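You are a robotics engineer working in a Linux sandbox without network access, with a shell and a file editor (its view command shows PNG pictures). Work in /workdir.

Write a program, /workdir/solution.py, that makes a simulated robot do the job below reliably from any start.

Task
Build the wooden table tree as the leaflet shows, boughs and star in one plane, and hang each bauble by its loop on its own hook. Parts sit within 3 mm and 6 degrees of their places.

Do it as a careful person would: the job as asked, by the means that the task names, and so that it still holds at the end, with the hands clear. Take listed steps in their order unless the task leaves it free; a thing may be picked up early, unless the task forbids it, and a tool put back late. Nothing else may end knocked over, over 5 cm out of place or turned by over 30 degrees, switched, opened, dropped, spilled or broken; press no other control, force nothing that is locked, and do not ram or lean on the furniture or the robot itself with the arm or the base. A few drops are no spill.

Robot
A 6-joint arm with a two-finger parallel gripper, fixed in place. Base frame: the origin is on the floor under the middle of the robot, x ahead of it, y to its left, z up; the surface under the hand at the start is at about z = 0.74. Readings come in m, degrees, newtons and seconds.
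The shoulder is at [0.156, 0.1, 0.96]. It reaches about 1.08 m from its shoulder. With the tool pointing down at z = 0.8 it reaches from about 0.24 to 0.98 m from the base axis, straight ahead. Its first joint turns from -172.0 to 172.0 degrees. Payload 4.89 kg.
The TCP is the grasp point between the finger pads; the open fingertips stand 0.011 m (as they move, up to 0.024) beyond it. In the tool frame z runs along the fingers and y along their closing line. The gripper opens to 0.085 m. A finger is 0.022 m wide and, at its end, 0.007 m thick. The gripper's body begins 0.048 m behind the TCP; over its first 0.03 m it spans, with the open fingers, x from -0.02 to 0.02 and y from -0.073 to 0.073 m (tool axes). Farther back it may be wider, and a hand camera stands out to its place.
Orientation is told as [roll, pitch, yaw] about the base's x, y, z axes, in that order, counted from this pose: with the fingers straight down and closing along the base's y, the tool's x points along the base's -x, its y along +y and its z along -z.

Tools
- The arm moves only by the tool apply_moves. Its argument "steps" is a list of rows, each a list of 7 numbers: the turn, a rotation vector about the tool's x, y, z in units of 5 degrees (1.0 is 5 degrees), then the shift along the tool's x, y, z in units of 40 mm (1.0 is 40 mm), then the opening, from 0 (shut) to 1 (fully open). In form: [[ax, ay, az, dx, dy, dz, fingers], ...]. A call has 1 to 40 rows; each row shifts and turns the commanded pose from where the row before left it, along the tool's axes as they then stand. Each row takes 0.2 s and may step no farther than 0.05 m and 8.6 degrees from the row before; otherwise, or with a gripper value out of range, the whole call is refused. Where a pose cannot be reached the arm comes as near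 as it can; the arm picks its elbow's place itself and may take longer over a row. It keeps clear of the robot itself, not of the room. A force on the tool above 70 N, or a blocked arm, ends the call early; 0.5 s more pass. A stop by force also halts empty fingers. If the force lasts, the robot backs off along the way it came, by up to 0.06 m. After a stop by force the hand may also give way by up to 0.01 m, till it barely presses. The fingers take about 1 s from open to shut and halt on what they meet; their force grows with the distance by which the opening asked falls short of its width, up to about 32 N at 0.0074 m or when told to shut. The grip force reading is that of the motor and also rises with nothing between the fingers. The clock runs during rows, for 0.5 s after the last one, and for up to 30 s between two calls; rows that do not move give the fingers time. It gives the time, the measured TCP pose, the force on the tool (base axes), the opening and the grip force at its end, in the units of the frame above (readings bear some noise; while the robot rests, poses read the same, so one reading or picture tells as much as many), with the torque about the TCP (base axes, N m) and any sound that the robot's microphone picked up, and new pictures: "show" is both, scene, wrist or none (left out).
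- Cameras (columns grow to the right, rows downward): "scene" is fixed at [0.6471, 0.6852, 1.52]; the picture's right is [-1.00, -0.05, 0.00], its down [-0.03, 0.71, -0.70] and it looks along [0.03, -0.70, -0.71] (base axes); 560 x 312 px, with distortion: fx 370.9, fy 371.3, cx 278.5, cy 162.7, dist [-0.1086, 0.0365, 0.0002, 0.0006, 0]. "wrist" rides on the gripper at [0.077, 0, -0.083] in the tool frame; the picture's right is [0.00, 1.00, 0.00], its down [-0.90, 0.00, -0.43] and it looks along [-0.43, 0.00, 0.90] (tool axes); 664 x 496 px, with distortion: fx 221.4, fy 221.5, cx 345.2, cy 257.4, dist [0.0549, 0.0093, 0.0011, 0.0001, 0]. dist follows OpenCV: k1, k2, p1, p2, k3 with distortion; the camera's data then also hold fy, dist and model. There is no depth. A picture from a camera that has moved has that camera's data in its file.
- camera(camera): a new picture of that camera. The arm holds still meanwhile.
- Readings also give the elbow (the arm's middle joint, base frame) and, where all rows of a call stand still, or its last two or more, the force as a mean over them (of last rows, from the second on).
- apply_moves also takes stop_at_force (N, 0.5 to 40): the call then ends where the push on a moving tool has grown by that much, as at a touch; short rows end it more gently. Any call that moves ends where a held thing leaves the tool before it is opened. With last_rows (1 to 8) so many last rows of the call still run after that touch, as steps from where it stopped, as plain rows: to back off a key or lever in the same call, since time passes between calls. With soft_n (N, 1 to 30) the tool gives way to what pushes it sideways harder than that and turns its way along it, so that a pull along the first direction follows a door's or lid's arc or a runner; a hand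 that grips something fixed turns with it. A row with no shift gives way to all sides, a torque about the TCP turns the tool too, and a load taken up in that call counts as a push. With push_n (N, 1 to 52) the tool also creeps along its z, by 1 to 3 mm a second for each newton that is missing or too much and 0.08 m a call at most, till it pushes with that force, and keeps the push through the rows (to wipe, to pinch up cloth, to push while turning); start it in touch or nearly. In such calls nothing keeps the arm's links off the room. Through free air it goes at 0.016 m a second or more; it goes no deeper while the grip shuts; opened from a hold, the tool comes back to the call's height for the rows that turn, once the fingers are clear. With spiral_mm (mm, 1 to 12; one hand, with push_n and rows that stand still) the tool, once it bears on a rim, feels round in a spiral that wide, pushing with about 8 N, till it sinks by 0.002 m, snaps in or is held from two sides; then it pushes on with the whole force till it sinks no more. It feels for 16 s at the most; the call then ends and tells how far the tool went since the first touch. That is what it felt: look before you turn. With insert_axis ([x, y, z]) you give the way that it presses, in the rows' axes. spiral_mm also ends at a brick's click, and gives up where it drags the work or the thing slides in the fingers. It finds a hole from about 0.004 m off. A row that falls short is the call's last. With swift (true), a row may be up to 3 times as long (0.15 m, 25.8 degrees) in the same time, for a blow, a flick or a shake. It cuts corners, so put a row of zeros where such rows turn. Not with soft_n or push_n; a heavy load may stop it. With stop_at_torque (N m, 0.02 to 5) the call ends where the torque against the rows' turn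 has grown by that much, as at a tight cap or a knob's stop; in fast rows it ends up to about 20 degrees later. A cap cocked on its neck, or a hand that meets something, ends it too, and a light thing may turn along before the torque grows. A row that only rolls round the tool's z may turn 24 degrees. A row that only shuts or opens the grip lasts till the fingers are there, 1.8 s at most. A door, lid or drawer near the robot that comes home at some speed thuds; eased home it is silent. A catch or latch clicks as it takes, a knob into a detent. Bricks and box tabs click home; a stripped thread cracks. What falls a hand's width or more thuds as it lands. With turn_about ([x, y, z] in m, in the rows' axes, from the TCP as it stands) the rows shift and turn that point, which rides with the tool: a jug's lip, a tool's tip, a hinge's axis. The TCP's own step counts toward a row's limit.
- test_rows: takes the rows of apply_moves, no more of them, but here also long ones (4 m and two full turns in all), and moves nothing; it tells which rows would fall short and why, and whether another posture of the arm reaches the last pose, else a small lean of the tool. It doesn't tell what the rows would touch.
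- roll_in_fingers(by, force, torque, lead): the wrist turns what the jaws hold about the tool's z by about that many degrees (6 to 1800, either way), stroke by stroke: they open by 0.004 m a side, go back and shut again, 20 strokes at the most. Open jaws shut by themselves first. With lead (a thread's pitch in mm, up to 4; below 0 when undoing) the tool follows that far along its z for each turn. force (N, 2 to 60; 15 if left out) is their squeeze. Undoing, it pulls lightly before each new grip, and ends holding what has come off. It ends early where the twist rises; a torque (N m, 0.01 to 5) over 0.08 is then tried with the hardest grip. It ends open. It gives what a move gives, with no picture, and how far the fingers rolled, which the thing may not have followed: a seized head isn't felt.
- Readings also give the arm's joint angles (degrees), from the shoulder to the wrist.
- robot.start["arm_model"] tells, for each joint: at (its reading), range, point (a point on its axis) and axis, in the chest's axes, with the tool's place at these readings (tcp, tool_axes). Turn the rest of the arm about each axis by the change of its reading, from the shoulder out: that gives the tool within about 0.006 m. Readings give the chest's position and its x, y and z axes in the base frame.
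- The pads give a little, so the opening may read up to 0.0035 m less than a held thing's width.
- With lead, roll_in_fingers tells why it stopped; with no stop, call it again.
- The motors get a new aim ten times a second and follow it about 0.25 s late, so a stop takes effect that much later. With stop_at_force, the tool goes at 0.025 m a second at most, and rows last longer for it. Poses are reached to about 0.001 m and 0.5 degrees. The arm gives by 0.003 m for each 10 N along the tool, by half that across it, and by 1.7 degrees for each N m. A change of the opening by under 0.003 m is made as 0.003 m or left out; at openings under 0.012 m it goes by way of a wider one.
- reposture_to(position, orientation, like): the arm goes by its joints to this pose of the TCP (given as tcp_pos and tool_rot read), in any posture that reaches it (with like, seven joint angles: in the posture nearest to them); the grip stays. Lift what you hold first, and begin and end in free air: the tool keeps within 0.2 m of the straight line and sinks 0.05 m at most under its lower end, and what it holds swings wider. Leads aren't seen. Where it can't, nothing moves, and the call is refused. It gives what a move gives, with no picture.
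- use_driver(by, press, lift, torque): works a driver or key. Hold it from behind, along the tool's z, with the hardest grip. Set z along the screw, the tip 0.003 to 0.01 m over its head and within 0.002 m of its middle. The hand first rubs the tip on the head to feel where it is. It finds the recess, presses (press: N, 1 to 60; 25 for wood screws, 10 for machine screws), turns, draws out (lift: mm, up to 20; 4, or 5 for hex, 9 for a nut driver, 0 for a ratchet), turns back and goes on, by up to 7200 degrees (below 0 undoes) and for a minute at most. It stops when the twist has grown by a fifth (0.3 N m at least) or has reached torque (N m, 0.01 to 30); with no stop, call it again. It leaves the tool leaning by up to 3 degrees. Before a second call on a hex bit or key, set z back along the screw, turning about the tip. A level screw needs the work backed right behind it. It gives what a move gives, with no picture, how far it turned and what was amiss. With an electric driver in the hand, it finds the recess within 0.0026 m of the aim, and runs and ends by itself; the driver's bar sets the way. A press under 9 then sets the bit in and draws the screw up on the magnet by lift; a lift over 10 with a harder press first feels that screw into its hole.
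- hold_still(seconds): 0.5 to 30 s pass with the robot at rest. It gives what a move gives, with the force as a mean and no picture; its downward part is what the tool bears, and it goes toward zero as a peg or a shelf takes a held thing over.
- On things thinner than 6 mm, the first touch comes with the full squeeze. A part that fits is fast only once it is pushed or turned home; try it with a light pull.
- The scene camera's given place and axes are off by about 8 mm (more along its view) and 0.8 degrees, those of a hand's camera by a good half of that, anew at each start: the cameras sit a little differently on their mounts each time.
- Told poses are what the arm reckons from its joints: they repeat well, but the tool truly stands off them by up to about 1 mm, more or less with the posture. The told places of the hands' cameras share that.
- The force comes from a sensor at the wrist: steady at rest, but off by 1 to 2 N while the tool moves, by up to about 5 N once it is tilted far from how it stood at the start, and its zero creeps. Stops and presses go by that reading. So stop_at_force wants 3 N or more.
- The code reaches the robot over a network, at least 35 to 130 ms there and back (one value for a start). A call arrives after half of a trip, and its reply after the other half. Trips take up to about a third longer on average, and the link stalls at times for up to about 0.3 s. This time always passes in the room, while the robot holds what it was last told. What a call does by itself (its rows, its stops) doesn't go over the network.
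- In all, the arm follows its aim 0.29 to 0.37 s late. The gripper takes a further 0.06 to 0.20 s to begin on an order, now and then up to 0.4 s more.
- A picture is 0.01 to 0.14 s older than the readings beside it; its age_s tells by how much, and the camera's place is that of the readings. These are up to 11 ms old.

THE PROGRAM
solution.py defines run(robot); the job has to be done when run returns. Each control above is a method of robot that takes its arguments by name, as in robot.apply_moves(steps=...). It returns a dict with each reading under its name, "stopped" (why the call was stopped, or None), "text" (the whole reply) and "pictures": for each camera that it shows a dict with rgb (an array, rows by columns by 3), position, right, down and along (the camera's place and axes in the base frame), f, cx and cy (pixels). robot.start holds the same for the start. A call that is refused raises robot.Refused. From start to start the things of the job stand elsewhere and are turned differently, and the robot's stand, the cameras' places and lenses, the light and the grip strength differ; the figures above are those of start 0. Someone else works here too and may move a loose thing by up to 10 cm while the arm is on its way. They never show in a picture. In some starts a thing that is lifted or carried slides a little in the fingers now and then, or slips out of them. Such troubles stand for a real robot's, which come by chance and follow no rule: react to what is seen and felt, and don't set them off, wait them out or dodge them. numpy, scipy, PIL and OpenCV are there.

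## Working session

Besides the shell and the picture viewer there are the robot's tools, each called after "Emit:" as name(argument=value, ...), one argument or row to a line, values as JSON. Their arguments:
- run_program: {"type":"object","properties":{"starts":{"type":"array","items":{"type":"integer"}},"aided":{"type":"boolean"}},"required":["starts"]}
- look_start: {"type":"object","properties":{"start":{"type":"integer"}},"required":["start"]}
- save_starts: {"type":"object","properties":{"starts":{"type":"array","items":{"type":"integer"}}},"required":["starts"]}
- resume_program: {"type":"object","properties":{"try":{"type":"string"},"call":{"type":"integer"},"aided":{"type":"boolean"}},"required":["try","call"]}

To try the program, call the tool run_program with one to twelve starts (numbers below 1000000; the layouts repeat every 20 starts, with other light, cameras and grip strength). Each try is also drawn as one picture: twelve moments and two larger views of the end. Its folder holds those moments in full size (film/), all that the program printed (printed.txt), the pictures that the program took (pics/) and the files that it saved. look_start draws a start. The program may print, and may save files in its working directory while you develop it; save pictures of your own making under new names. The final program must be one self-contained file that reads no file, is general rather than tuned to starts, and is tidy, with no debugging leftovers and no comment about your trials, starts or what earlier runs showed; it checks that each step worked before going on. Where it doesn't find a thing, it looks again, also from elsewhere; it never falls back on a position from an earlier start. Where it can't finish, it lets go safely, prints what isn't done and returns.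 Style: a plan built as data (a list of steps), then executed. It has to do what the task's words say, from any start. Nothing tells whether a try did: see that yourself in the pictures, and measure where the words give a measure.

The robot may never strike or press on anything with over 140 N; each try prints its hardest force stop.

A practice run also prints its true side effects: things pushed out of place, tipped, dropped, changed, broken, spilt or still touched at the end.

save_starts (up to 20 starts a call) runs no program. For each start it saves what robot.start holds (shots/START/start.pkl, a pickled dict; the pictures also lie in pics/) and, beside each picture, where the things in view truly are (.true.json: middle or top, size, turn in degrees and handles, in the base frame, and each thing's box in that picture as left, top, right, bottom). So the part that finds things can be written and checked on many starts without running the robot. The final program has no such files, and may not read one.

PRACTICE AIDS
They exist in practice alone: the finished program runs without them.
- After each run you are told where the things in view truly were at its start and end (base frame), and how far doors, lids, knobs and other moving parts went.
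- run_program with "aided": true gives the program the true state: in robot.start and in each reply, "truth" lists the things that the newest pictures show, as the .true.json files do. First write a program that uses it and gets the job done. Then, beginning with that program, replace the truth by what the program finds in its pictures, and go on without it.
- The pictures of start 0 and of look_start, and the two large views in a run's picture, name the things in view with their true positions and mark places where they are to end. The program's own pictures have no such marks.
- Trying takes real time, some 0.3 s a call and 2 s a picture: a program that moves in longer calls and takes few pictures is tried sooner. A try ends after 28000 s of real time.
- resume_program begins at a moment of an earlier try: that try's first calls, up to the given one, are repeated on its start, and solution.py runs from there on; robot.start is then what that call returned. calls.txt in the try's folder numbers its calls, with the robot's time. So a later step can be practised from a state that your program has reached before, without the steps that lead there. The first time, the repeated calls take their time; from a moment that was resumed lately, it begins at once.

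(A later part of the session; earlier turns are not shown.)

View /workdir/v/wr_a.png

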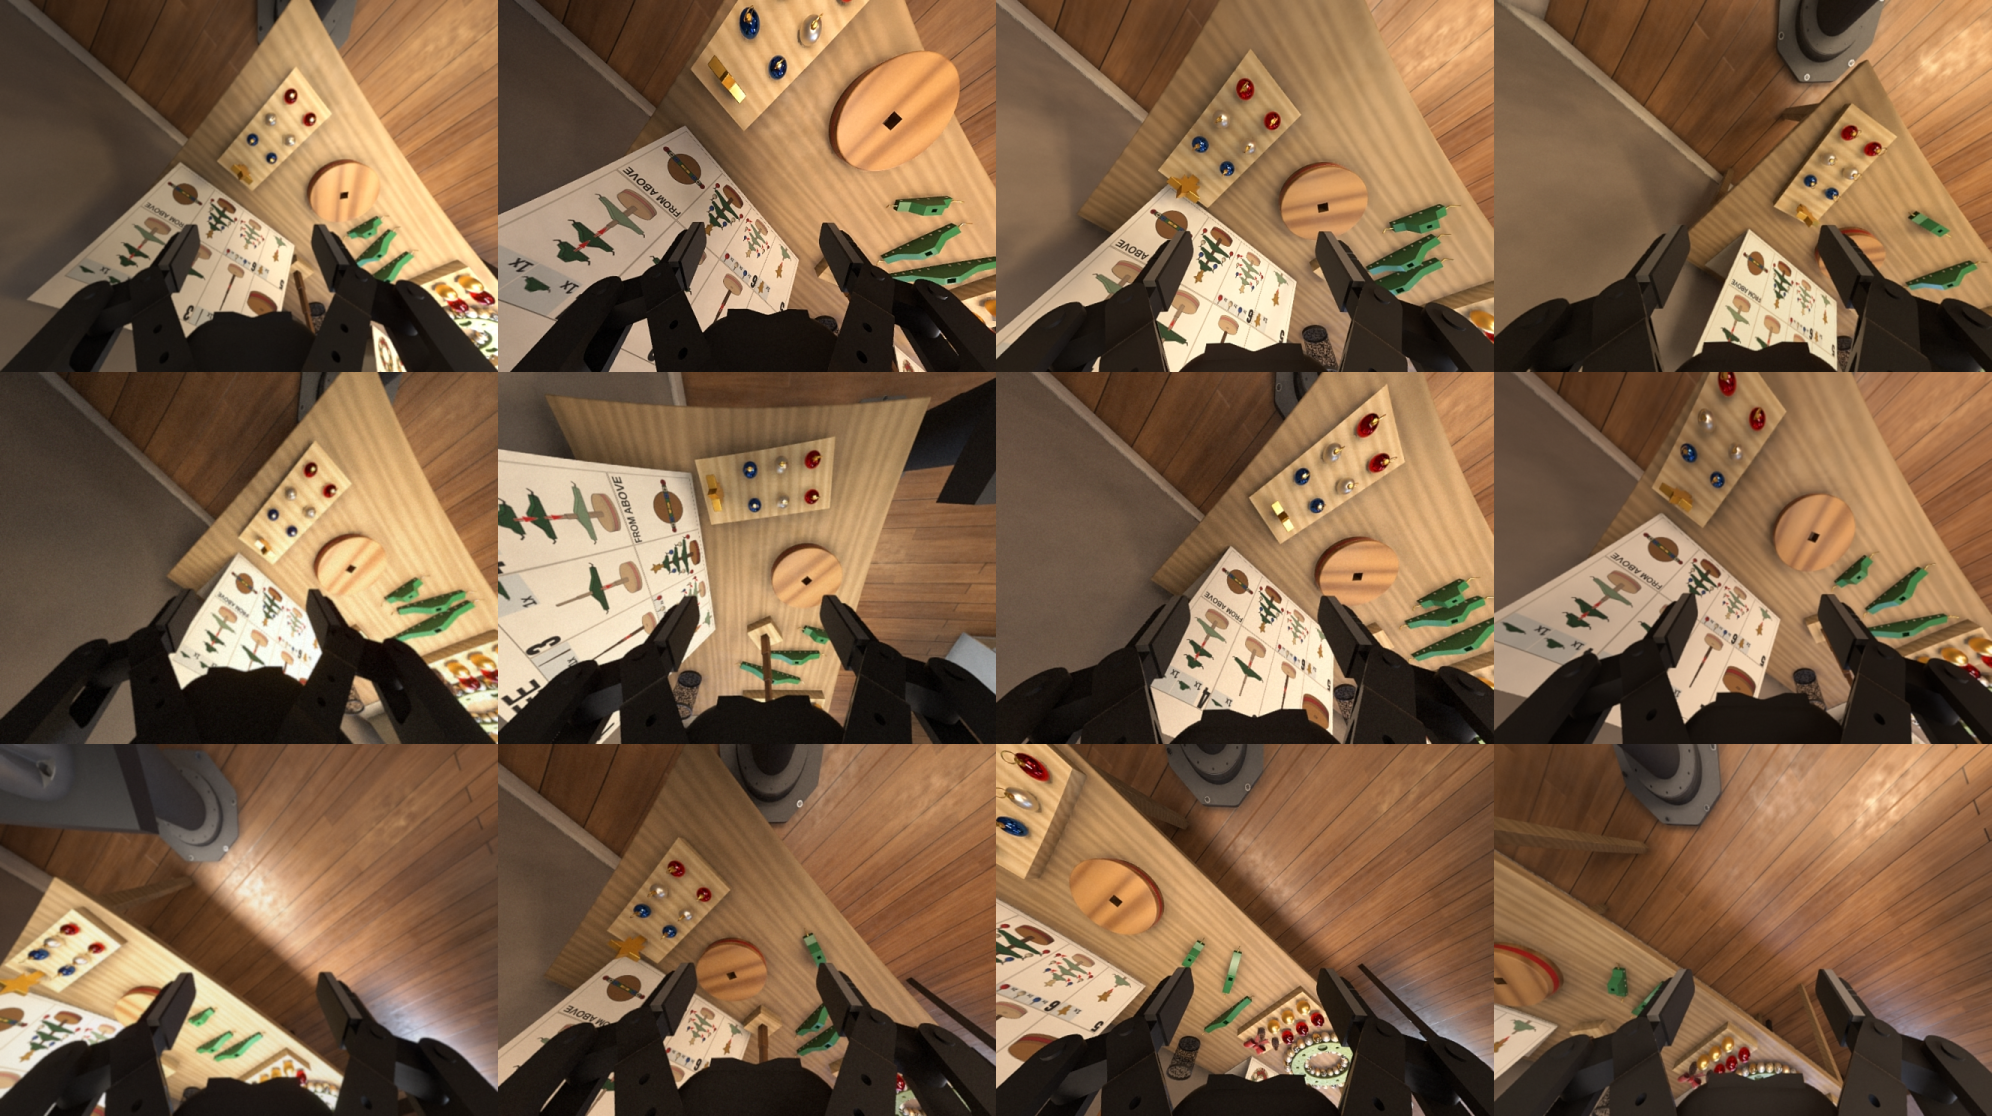

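View /workdir/v/scenes_b.png

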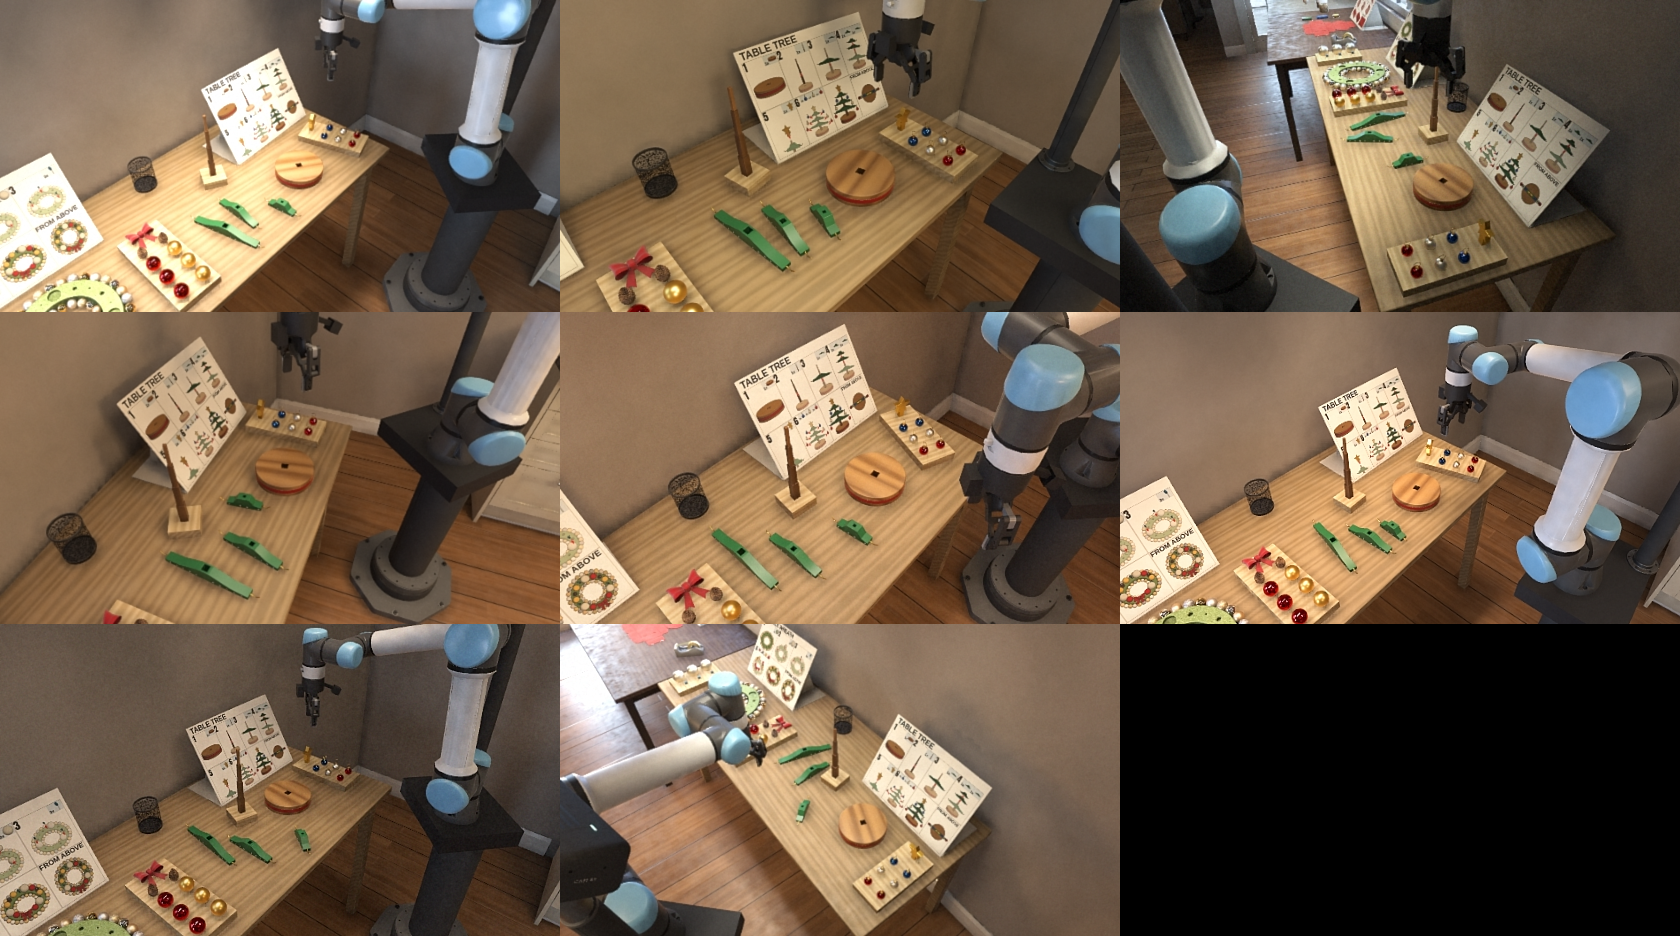

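```bash
mkdir -p /workdir/dev && cd /workdir && cat > dev/base.py <<'EOF'
import math, pickle, json
import numpy as np, cv2
from scipy.spatial.transform import Rotation as Rot
R0=np.diag([-1.,1.,-1.])
def rot_of(rpy): return Rot.from_euler('xyz',rpy,degrees=True).as_matrix()@R0
def rpy_of(R): return Rot.from_matrix(R@R0.T).as_euler('xyz',degrees=True)
def Rz(a): return Rot.from_euler('z',a,degrees=True).as_matrix()
def Ry(a): return Rot.from_euler('y',a,degrees=True).as_matrix()
def Rx(a): return Rot.from_euler('x',a,degrees=True).as_matrix()
def tool(yaw,pitch=0,roll=0): return rot_of([roll,pitch,yaw])
CAM=np.array([0.077,0,-0.083])
class Arm:
    def __init__(s,robot):
        s.robot=robot; s.r=robot.start; s.grip=min(1,s.r['finger_gap']/0.085); s.log=[]
        s.sync()
    def sync(s):
        s.p=np.array(s.r['tcp_pos'],float); s.R=rot_of(s.r['tool_rot'])
    def rows(s,p,R,grip,step=0.04,ang=8):
        rv=Rot.from_matrix(s.R.T@R).as_rotvec()
        n=max(1,int(math.ceil(max(np.linalg.norm(p-s.p)/step,np.degrees(np.linalg.norm(rv))/ang))))
        out=[];Rc=s.R
        for i in range(n):
            out.append(list(np.degrees(rv)/n/5)+list(Rc.T@(p-s.p)/n/0.04)+[grip])
            Rc=Rc@Rot.from_rotvec(rv/n).as_matrix()
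        return [[float(x) for x in r] for r in out]
    def go(s,p=None,R=None,grip=None,step=0.04,ang=8,show=None,wait=0,**kw):
        p=s.p if p is None else np.array(p,float); R=s.R if R is None else R
        if grip is not None: s.grip=grip
        rows=s.rows(p,R,s.grip,step,ang)+[[0,0,0,0,0,0,s.grip]]*wait
        while rows:
            k=dict(kw)
            if show and len(rows)<=40: k['show']=show
            s.r=s.robot.apply_moves(steps=rows[:40],**k); rows=rows[40:]
            if s.r['stopped']: break
        s.p=p;s.R=R
        e=np.array(s.r['tcp_pos'])-p
        ea=np.degrees(Rot.from_matrix(rot_of(s.r['tool_rot'])@R.T).as_rotvec())
        print('go',np.round(p,4),np.round(rpy_of(R),1),'err',np.round(e*1000,1),np.round(ea,1),'F',s.r['contact_force'],'T',s.r['wrist_torque'],'gap',s.r['finger_gap'],s.r['finger_force'],'t',s.r['time'],s.r['joint angles'],s.r['stopped'])
        if s.r['stopped']: s.sync()
        s.log.append(s.r)
        return s.r
    def save(s,name='log.pkl'):
        pickle.dump(s.log,open(name,'wb'))
def find(tr,name):
    things=tr['things'] if isinstance(tr,dict) else tr
    return [t for t in things if name in t['name']]
EOF
cat > dev/e1.py <<'EOF'
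def run(robot):
    a=Arm(robot)
    print(robot.start['truth'])
    def cam_at(target,dist,yaw,pitch):
        R=tool(yaw,pitch); along=R@np.array([-0.43,0,0.9027]); down=R@np.array([-0.9027,0,-0.43])
        d=along*math.cos(math.radians(15))-down*math.sin(math.radians(15))
        return np.array(target)-d*dist-R@CAM,R
    try:
        a.go([0.5,-0.1,1.1],tool(-41))
        # leaflet
        for t in ([0.724,-0.321,0.873],):
            p,R=cam_at(t,0.30,-41,-45); a.go(p,R,show='both',wait=1)
        print(a.r['text'])
        for off in (-0.12,0,0.12):
            t=np.array([0.724,-0.321,0.873])+Rz(-41)@np.array([0,off,0])
            p,R=cam_at(t,0.2,-41,-45); a.go(p,R,show='wrist',wait=1)
        a.go([0.5,-0.1,1.05],tool(-41))
        a.go([0.592,0.003,0.82],tool(9),show='wrist',wait=1)
        a.go([0.62,0.003,0.80],tool(9),show='wrist',wait=1)
        a.go([0.62,0.003,0.9],tool(9))
        a.go([0.74,0.11,0.9],tool(41))
        a.go([0.74,0.12,0.81],tool(41),show='wrist',wait=1)
        a.go([0.70,0.09,0.80],tool(41,-30),show='wrist',wait=1)
        a.go([0.70,0.09,0.9],tool(41,0))
        a.go([0.83,0.17,0.81],tool(60),show='wrist',wait=1)
        a.go([0.94,0.23,0.81],tool(58),show='wrist',wait=1)
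        a.go([0.8,0.1,0.95],tool(0))
        a.go([0.82,-0.03,0.95],tool(-41,-60),show='wrist',wait=1)
        a.go([0.84,-0.05,0.85],tool(-41,-60),show='wrist',wait=1)
        a.go([0.84,-0.05,1.0],tool(-41,-60),show='wrist',wait=1)
        a.go([0.7,0.0,1.05],tool(-41,0))
        a.go([0.454,-0.19,0.95],tool(-43,0))
        a.go([0.454,-0.19,0.85],tool(-43,0),show='wrist',wait=1)
        a.go([0.54,-0.27,0.88],tool(-43,0),show='wrist',wait=1)
        a.go([0.50,-0.23,0.86],tool(-43,-40),show='wrist',wait=1)
        a.go([0.36,-0.10,0.83],tool(-43,-40),show='wrist',wait=1)
        a.go([0.40,-0.14,0.95],tool(-43,0))
        a.go([0.40,-0.14,0.90],tool(-133,0))
        a.go([0.42,-0.10,0.84],tool(-133,-45),show='wrist',wait=1)
        a.go([0.54,-0.20,0.85],tool(-133,-45),show='wrist',wait=1)
    finally:
        a.save()
EOF
cat dev/base.py dev/e1.py > solution.py
```

```text
(no output)
```

Emit:
run_program(
  starts=[0],
  aided=true,
)

```text
start 0: the program ran to its end; ended at 55 s after 29 calls; force stops 0; side effects: none; picture: runs/002_start0/film.png
truly, at the start (base frame, m): round tree foot middle [0.592, 0.003, 0.758], turned 9.0 degrees; stepped tree trunk middle [0.887, -0.088, 0.878], turned -131.0 degrees; tree star middle [0.521, -0.253, 0.802], turned -133.0 degrees; long fir bough middle [0.908, 0.205, 0.757], turned 148.0 degrees; looped red bauble middle [0.413, -0.109, 0.785], turned -133.0 degrees; looped red bauble middle [0.372, -0.153, 0.785], turned -133.0 degrees; medium fir bough middle [0.799, 0.151, 0.757], turned -26.0 degrees; looped silver bauble middle [0.454, -0.148, 0.785], turned -133.0 degrees; looped silver bauble middle [0.413, -0.192, 0.785], turned -133.0 degrees; short fir bough middle [0.716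, 0.101, 0.757], turned -49.0 degrees; looped blue bauble middle [0.495, -0.187, 0.785], turned -133.0 degrees; looped blue bauble middle [0.453, -0.23, 0.785], turned -133.0 degrees; dimpled bauble board middle [0.454, -0.19, 0.753], turned -133.0 degrees; tree leaflet middle [0.724, -0.321, 0.873], turned -131.0 degrees
truly, at the end (base frame, m): round tree foot middle [0.534, -0.026, 0.758], turned 9.0 degrees; stepped tree trunk middle [0.887, -0.088, 0.878], turned -131.0 degrees; tree star middle [0.521, -0.253, 0.802], turned -133.0 degrees; long fir bough middle [0.908, 0.205, 0.757], turned 148.0 degrees; looped red bauble middle [0.413, -0.109, 0.785], turned -133.0 degrees; looped red bauble middle [0.372, -0.153, 0.785], turned -133.0 degrees; medium fir bough middle [0.799, 0.151, 0.757], turned -26.0 degrees; looped silver bauble middle [0.454, -0.148, 0.785], turned -133.0 degrees; looped silver bauble middle [0.413, -0.192, 0.785], turned -133.0 degrees; short fir bough middle [0.716, 0.101, 0.757], turned -49.0 degrees; looped blue bauble middle [0.495, -0.187, 0.785], turned -133.0 degrees; looped blue bauble middle [0.453, -0.23, 0.785], turned -133.0 degrees; tree leaflet middle [0.724, -0.321, 0.873], turned -131.0 degrees; dimpled bauble board middle [0.454, -0.19, 0.753], turned -133.0 degrees; trunk holder block middle [0.887, -0.088, 0.755], turned -131.0 degrees
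ne
go [ 0.82 -0.03  0.95] [  0. -60. -41.] err [-0.1 -0.1 -1. ] [0.2 0.2 0. ] F [-0.7, -0.8, 2.1] T [0.15, 0.17, 0.1] gap 0.0851 0.0 t 31.3 [-2.6, 40.5, 0.0, 97.7, 191.4, 122.5, 21.9] None
go [ 0.84 -0.05  0.85] [  0. -60. -41.] err [-0.6 -0.3 -1.2] [ 0.2  0.3 -0.1] F [-1.1, -0.9, 2.4] T [0.2, 0.16, 0.15] gap 0.0851 0.2 t 32.8 [-4.3, 52.8, 0.0, 93.8, 200.4, 121.1, 20.6] None
go [ 0.84 -0.05  1.  ] [  0. -60. -41.] err [-0.1  0.8 -0.9] [0.1 0.2 0. ] F [-1.4, -0.9, 2.1] T [0.17, 0.11, 0.15] gap 0.0851 0.0 t 34.6 [-4.3, 37.6, 0.0, 93.4, 185.0, 121.2, 20.5] None
go [0.7  0.   1.05] [  0.   0. -41.] err [-0.1  0.2 -0.3] [-0.1 -0.1 -0. ] F [-0.4, -0.2, 0.1] T [0.03, -0.04, 0.01] gap 0.0851 0.1 t 36.9 [-12.0, 19.2, 0.0, 81.1, 100.4, 90.1, 29.0] None
go [ 0.454 -0.19   0.95 ] [  0.   0. -43.] err [-0.5  0.3 -0.7] [ 0.4 -0.2  0.1] F [0.3, -0.3, -0.1] T [0.04, 0.06, 0.02] gap 0.0851 0.0 t 39.5 [-43.9, -3.5, 0.0, 122.9, 119.4, 89.6, -1.0] None
go [ 0.454 -0.19   0.85 ] [  0.   0. -43.] err [-0.7  0.7 -0.2] [ 0.2 -0.1  0.1] F [0.2, 0.2, 0.4] T [-0.03, 0.03, 0.0] gap 0.0851 0.1 t 41.0 [-43.7, 7.0, 0.0, 130.7, 137.5, 89.8, -0.8] None
go [ 0.54 -0.27  0.88] [  0.   0. -43.] err [-0.4 -0.1 -0.5] [ 0.2 -0.1  0.1] F [-0.1, 0.1, -0.3] T [-0.03, -0.01, -0.01] gap 0.0851 0.1 t 42.7 [-43.6, 17.4, 0.0, 111.0, 128.3, 89.8, -0.7] None
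go [ 0.5  -0.23  0.86] [ -0. -40. -43.] err [-1.2  0.3 -0.8] [ 0.3 -0.   0.2] F [-0.5, -1.0, 1.8] T [0.18, 0.08, 0.09] gap 0.0851 0.2 t 44.6 [-43.7, 19.7, 0.0, 145.4, 205.0, 89.2, -0.5] None
go [ 0.36 -0.1   0.83] [ -0. -40. -43.] err [ 68.6 -63.9  14.9] [ 0.2 -0.1  0.2] F [-0.6, -0.9, 1.6] T [0.16, 0.05, 0.07] gap 0.0851 0.0 t 45.9 [-44.0, 20.3, 0.0, 159.7, 220.0, 89.0, -0.8] None
go [ 0.4  -0.14  0.95] [  0.   0. -43.] err [ 68.  -64.   15.5] [-0.1 -0.   0.2] F [-0.1, 0.1, 0.1] T [-0.02, 0.0, 0.0] gap 0.0851 0.1 t 47.6 [-43.6, -1.8, 0.0, 118.8, 117.0, 90.1, -0.8] None
go [ 0.4  -0.14  0.9 ] [   0.    0. -133.] err [ 68.9 -64.4  14.2] [ 0.1  0.4 -0.1] F [-0.1, 0.1, 0.1] T [-0.01, 0.0, 0.01] gap 0.0851 0.1 t 50.7 [-43.5, 2.6, 0.0, 122.9, 125.3, 90.2, 89.6] None
go [ 0.42 -0.1   0.84] [   0.  -45. -133.] err [ 68.5 -64.2  14.4] [-0.2 -0.   0.1] F [0.4, 1.1, 0.7] T [-0.07, -0.01, 0.11] gap 0.0851 0.0 t 52.9 [-18.2, 23.5, 0.0, 113.4, 114.3, 130.2, 123.0] None
go [ 0.54 -0.2   0.85] [   0.  -45. -133.] err [ 68.5 -64.3  13.4] [-0.   0.1 -0.1] F [0.7, 1.3, 0.3] T [-0.13, 0.04, 0.11] gap 0.0851 0.1 t 54.6 [-23.2, 37.1, 0.0, 89.3, 107.5, 131.7, 117.1] None
```

```bash
cd /workdir; ls runs/002_start0 runs/002_start0/pics; cat runs/002_start0/calls.txt | head -40; cut -c1-260 runs/002_start0/printed.txt | head -40
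```

```text
runs/002_start0:
calls.txt
film
film.png
log.pkl
pics
printed.txt
solution.py

runs/002_start0/pics:
000_scene.json
000_scene.png
000_wrist.json
000_wrist.png
002_scene.json
002_scene.png
002_wrist.json
002_wrist.png
003_wrist.json
003_wrist.png
004_wrist.json
004_wrist.png
005_wrist.json
005_wrist.png
008_wrist.json
008_wrist.png
009_wrist.json
009_wrist.png
013_wrist.json
013_wrist.png
014_wrist.json
014_wrist.png
016_wrist.json
016_wrist.png
018_wrist.json
018_wrist.png
020_wrist.json
020_wrist.png
022_wrist.json
022_wrist.png
023_wrist.json
023_wrist.png
027_wrist.json
027_wrist.png
028_wrist.json
028_wrist.png
030_wrist.json
030_wrist.png
031_wrist.json
031_wrist.png
035_wrist.json
035_wrist.png
036_wrist.json
036_wrist.png
1 2.0 s apply_moves
2 4.1 s apply_moves
3 5.9 s apply_moves
4 7.5 s apply_moves
5 9.0 s apply_moves
6 11.3 s apply_moves
7 13.6 s apply_moves
8 14.7 s apply_moves
9 16.0 s apply_moves
10 17.7 s apply_moves
11 19.2 s apply_moves
12 20.9 s apply_moves
13 22.7 s apply_moves
14 24.6 s apply_moves
15 26.3 s apply_moves
16 28.6 s apply_moves
17 31.3 s apply_moves
18 32.8 s apply_moves
19 34.6 s apply_moves
20 36.9 s apply_moves
21 39.5 s apply_moves
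22 41.0 s apply_moves
23 42.7 s apply_moves
24 44.6 s apply_moves
25 45.9 s apply_moves
26 47.6 s apply_moves
27 50.7 s apply_moves
28 52.9 s apply_moves
29 54.6 s apply_moves
[{'name': 'round tree foot', 'centre': [0.592, 0.003, 0.758], 'size': [0.17, 0.17, 0.036], 'yaw': 9.0, 'tilt': 0, 'foot_top_z': [0.74, 0.776]}, {'name': 'stepped tree trunk', 'centre': [0.887, -0.088, 0.878], 'size': [0.02, 0.02, 0.266], 'yaw': -131.0, 'tilt':
go [ 0.5 -0.1  1.1] [  0.   0. -41.] err [-0.5  0.3 -0.1] [ 0.1 -0.1 -0.2] F [0.1, -0.1, 0.3] T [0.02, 0.01, 0.02] gap 0.0851 0.1 t 2.0 [-30.1, -8.1, 0.0, 103.8, 95.8, 89.9, 11.1] None
go [ 0.6229 -0.2331  1.0388] [  0. -45. -41.] err [-0.5  0.1 -0.6] [ 0.2  0.1 -0.1] F [-0.1, -1.0, 2.2] T [0.17, 0.18, 0.06] gap 0.0851 0.0 t 4.1 [-32.9, 6.8, 0.0, 121.4, 172.7, 95.7, 5.9] None
time: 4.1
tcp_pos: [0.6224, -0.233, 1.0382]
tool_rot: [0.1, -44.8, -41.2]
contact_force: [-0.1, -1.0, 2.2]
wrist_torque: [0.17, 0.18, 0.06]
finger_gap: 0.0851
finger_force: 0.0
joint angles: [-32.9, 6.8, 0.0, 121.4, 172.7, 95.7, 5.9]
elbow: [0.106, -0.0211, 1.3822]
joints allow a turn about the tool's z of: [170.0, -180.0]
chest position: [0.0002, 0.0, 0.96]
chest axes: [[1.0, 0.0, 0.0], [0.0, 1.0, 0.0], [0.0, 0.0, 1.0]]
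go [ 0.6063 -0.3777  0.9821] [  0. -45. -41.] err [-0.3 -0.1 -0.1] [ 0.2  0.1 -0.1] F [-0.5, -0.5, 1.5] T [0.12, 0.1, 0.05] gap 0.0851 0.0 t 5.9 [-48.2, 18.0, 0.0, 117.7, 180.4, 84.9, -5.0] None
go [ 0.685  -0.2871  0.9821] [  0. -45. -41.] err [-0.2  0.4 -0.2] [ 0.2  0.1 -0.1] F [-0.6, -1.2, 2.0] T [0.22, 0.1, 0.13] gap 0.0851 0.0 t 7.5 [-34.2, 21.4, 0.0, 112.6, 178.6, 94.8, 5.0] None
go [ 0.7638 -0.1966  0.9821] [  0. -45. -41.] err [-0.1  0.2 -0.3] [ 0.2  0.1 -0. ] F [-0.7, -0.8, 1.8] T [0.16, 0.08, 0.08] gap 0.0851 0.2 t 9.0 [-21.7, 27.1, 0.0, 103.2, 173.4, 103.5, 14.1] None
go [ 0.5  -0.1   1.05] [  0.   0. -41.] err [-0.1  0.3  0.1] [-0.1 -0.2  0.1] F [0.2, -0.1, 0.1] T [0.02, 0.03, 0.0] gap 0.0851 0.0 t 11.3 [-30.0, -6.9, 0.0, 110.2, 103.4, 90.0, 10.9] None
go [0.592 0.003 0.82 ] [0. 0. 9.] err [-0.8  0.8 -0.5] [ 0.3  0.1 -0. ] F [0.0, -0.2, 0.5] T [0.02, 0.02, 0.02] gap 0.0851 0.1 t 13.6 [-14.3, 21.4, 0.0, 117.1, 138.4, 89.8, -23.3] None
go [0.62  0.003 0.8  ] [0. 0. 9.] err [-0.1  0.1 -0.5] [ 0.3  0.1 -0. ] F [-0.1, 0.1, 0.3] T [-0.03, 0.0, 0.02] gap 0.0851 0.0 t 14.7 [-13.6, 26.5, 0.0, 113.0, 139.4, 89.8, -22.6] None
go [0.62  0.003 0.9  ] [0. 0. 9.] err [ 0.2  0.3 -0.5] [0.3 0.  0. ] F [0.2, 0.7, -0.2] T [-0.09, 0.06, 0.0] gap 0.0851 0.1 t 16.0 [-13.6, 16.8, 0.0, 108.2, 125.0, 89.7, -22.6] None
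go [0.74 0.11 0.9 ] [ 0.  0. 41.] err [ 0.2  0.4 -0.6] [ 0.2  0.3 -0. ] F [0.1, -0.1, 0.0] T [0.01, 0.01, 0.02] gap 0.0851 0.0 t 17.7 [-2.0, 32.3, 0.0, 84.6, 116.7, 89.9, -43.0] None
go [0.74 0.12 0.81] [ 0.  0. 41.] err [ 0.1  0.4 -0.5] [ 0.2  0.1 -0.1] F [0.9, 0.1, 0.1] T [-0.02, 0.13, 0.01] gap 0.0851 0.0 t 19.2 [-1.2, 38.9, 0.0, 88.7, 127.5, 89.8, -42.1] None
go [0.7  0.09 0.8 ] [ -0. -30.  41.] err [ 0.1  0.1 -0.1] [ 0.1  0.1 -0.1] F [-0.8, -1.0, 0.2] T [0.09, -0.07, 0.0] gap 0.0851 0.0 t 20.9 [-13.0, 33.8, 0.0, 115.3, 167.9, 66.2, -49.8] None
go [0.7  0.09 0.9 ] [ 0.  0. 41.] err [0.  0.3 0.2] [ 0.2 -0.1  0. ] F [0.2, -0.2, -0.2] T [0.01, 0.03, 0.0] gap 0.0851 0.0 t 22.7 [-4.0, 27.0, 0.0, 93.1, 120.2, 89.8, -45.1] None
go [0.83 0.17 0.81] [ 0.  0. 60.] err [-0.4  0.9 -1.1] [-0.2  0.1  0. ] F [0.0, -0.3, 0.4] T [0.03, 0.01, 0.02] gap 0.0851 0.1 t 24.6 [2.8, 50.6, 0.0, 66.5, 117.0, 90.2, -57.2] None
go [0.94 0.23 0.81] [ 0.  0. 58.] err [-0.1 -0.1 -0.9] [-0.   0.1 -0. ] F [-0.2, 0.0, 0.1] T [-0.01, -0.02, 0.0] gap 0.0851 0.1 t 26.3 [6.2, 74.1, 0.0, 19.6, 93.6, 90.0, -51.8] None
go [0.8  0.1  0.95] [0. 0. 0.] err [ 0.   0.4 -0.7] [ 0.1 -0.  -0.1] F [0.3, -0.2, 0.3] T [0.02, 0.07, 0.01] gap 0.0851 0.1 t 28.6 [-2.6, 37.3, 0.0, 68.5, 105.8, 89.9, -2.6] None
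go [ 0.82 -0.03  0.95] [  0. -60. -41.] err [-0.1 -0.1 -1. ] [0.2 0.2 0. ] F [-0.7, -0.8, 2.1] T [0.15, 0.17, 0.1] gap 0.0851 0.0 t 31.3 [-2.6, 40.5, 0.0, 97.7, 191.4, 122.5, 21.9] None
go [ 0.84 -0.05  0.85] [  0. -60. -41.] err [-0.6 -0.3 -1.2] [ 0.2  0.3 -0.1] F [-1.1, -0.9, 2.4] T [0.2, 0.16, 0.15] gap 0.0851 0.2 t 32.8 [-4.3, 52.8, 0.0, 93.8, 200.4, 121.1, 20.6] None
go [ 0.84 -0.05  1.  ] [  0. -60. -41.] err [-0.1  0.8 -0.9] [0.1 0.2 0. ] F [-1.4, -0.9, 2.1] T [0.17, 0.11, 0.15] gap 0.0851 0.0 t 34.6 [-4.3, 37.6, 0.0, 93.4, 185.0, 121.2, 20.5] None
go [0.7  0.   1.05] [  0.   0. -41.] err [-0.1  0.2 -0.3] [-0.1 -0.1 -0. ] F [-0.4, -0.2, 0.1] T [0.03, -0.04, 0.01] gap 0.0851 0.1 t 36.9 [-12.0, 19.2, 0.0, 81.1, 100.4, 90.1, 29.0] None
go [ 0.454 -0.19   0.95 ] [  0.   0. -43.] err [-0.5  0.3 -0.7] [ 0.4 -0.2  0.1] F [0.3, -0.3, -0.1] T [0.04, 0.06, 0.02] gap 0.0851 0.0 t 39.5 [-43.9, -3.5, 0.0, 122.9, 119.4, 89.6, -1.0] None
go [ 0.454 -0.19   0.85 ] [  0.   0. -43.] err [-0.7  0.7 -0.2] [ 0.2 -0.1  0.1] F [0.2, 0.2, 0.4] T [-0.03, 0.03, 0.0] gap 0.0851 0.1 t 41.0 [-43.7, 7.0, 0.0, 130.7, 137.5, 89.8, -0.8] None
go [ 0.54 -0.27  0.88] [  0.   0. -43.] err [-0.4 -0.1 -0.5] [ 0.2 -0.1  0.1] F [-0.1, 0.1, -0.3] T [-0.03, -0.01, -0.01] gap 0.0851 0.1 t 42.7 [-43.6, 17.4, 0.0, 111.0, 128.3, 89.8, -0.7] None
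go [ 0.5  -0.23  0.86] [ -0. -40. -43.] err [-1.2  0.3 -0.8] [ 0.3 -0.   0.2] F [-0.5, -1.0, 1.8] T [0.18, 0.08, 0.09] gap 0.0851 0.2 t 44.6 [-43.7, 19.7, 0.0, 145.4, 205.0, 89.2, -0.5] None
go [ 0.36 -0.1   0.83] [ -0. -40. -43.] err [ 68.6 -63.9  14.9] [ 0.2 -0.1  0.2] F [-0.6, -0.9, 1.6] T [0.16, 0.05, 0.07] gap 0.0851 0.0 t 45.9 [-44.0, 20.3, 0.0, 159.7, 220.0, 89.0, -0.8] None
go [ 0.4  -0.14  0.95] [  0.   0. -43.] err [ 68.  -64.   15.5] [-0.1 -0.   0.2] F [-0.1, 0.1, 0.1] T [-0.02, 0.0, 0.0] gap 0.0851 0.1 t 47.6 [-43.6, -1.8, 0.0, 118.8, 117.0, 90.1, -0.8] None
go [ 0.4  -0.14  0.9 ] [   0.    0. -133.] err [ 68.9 -64.4  14.2] [ 0.1  0.4 -0.1] F [-0.1, 0.1, 0.1] T [-0.01, 0.0, 0.01] gap 0.0851 0.1 t 50.7 [-43.5, 2.6, 0.0, 122.9, 125.3, 90.2, 89.6] None
```

View /workdir/runs/002_start0/film.png

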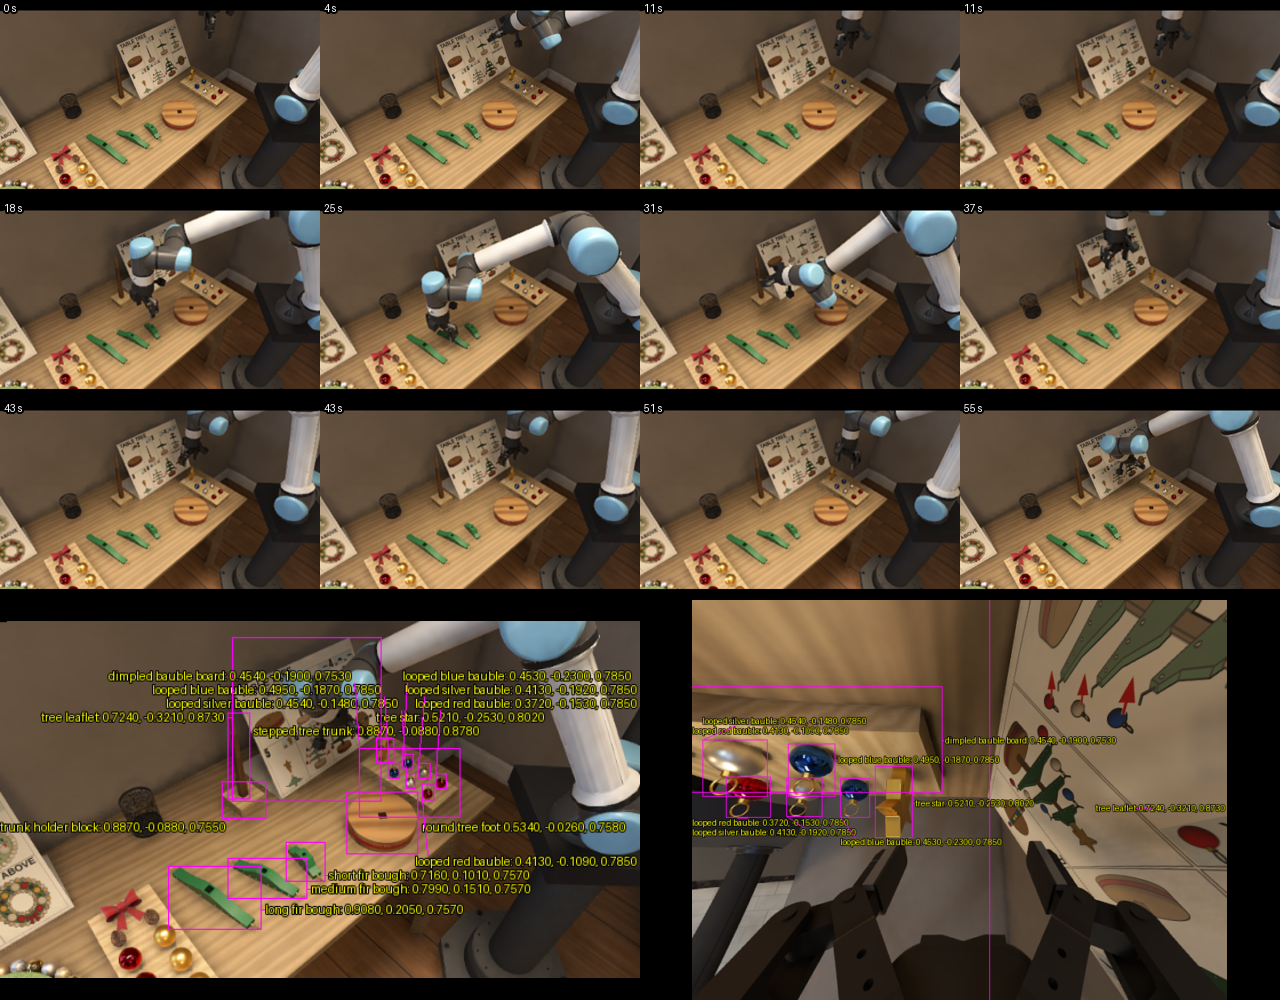

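```bash
cd /workdir; cat > dev/mont.py <<'EOF'
import sys,cv2,numpy as np,glob
# usage: mont.py out cols scale rot files...
out,cols,sc,rot=sys.argv[1],int(sys.argv[2]),float(sys.argv[3]),int(sys.argv[4])
ims=[]
for f in sys.argv[5:]:
    crop=None
    if ':' in f: f,c=f.split(':'); crop=[int(x) for x in c.split(',')]
    im=cv2.imread(f)
    if crop: im=im[crop[1]:crop[3],crop[0]:crop[2]]
    if rot: im=cv2.rotate(im,cv2.ROTATE_180)
    im=cv2.resize(im,None,fx=sc,fy=sc,interpolation=cv2.INTER_CUBIC if sc>1 else cv2.INTER_AREA)
    cv2.putText(im,f.split('/')[-1][:-4],(3,14),0,0.5,(255,255,0),1)
    ims.append(im)
H=max(i.shape[0] for i in ims);W=max(i.shape[1] for i in ims)
ims=[cv2.copyMakeBorder(i,0,H-i.shape[0],0,W-i.shape[1],0) for i in ims]
while len(ims)%cols: ims.append(ims[0]*0)
cv2.imwrite(out,np.vstack([np.hstack(ims[i:i+cols]) for i in range(0,len(ims),cols)]))
EOF
P=runs/002_start0/pics; python3 dev/mont.py v/a.png 2 1.5 1 $P/002_wrist.png $P/003_wrist.png $P/004_wrist.png $P/005_wrist.png;  python3 dev/mont.py v/b.png 3 1 0 $P/0{08,09,13,14,16,18}_wrist.png;  python3 dev/mont.py v/c.png 3 1 1 $P/0{20,22,23,27,28,30,31,35,36}_wrist.png
```

```text
(no output)
```

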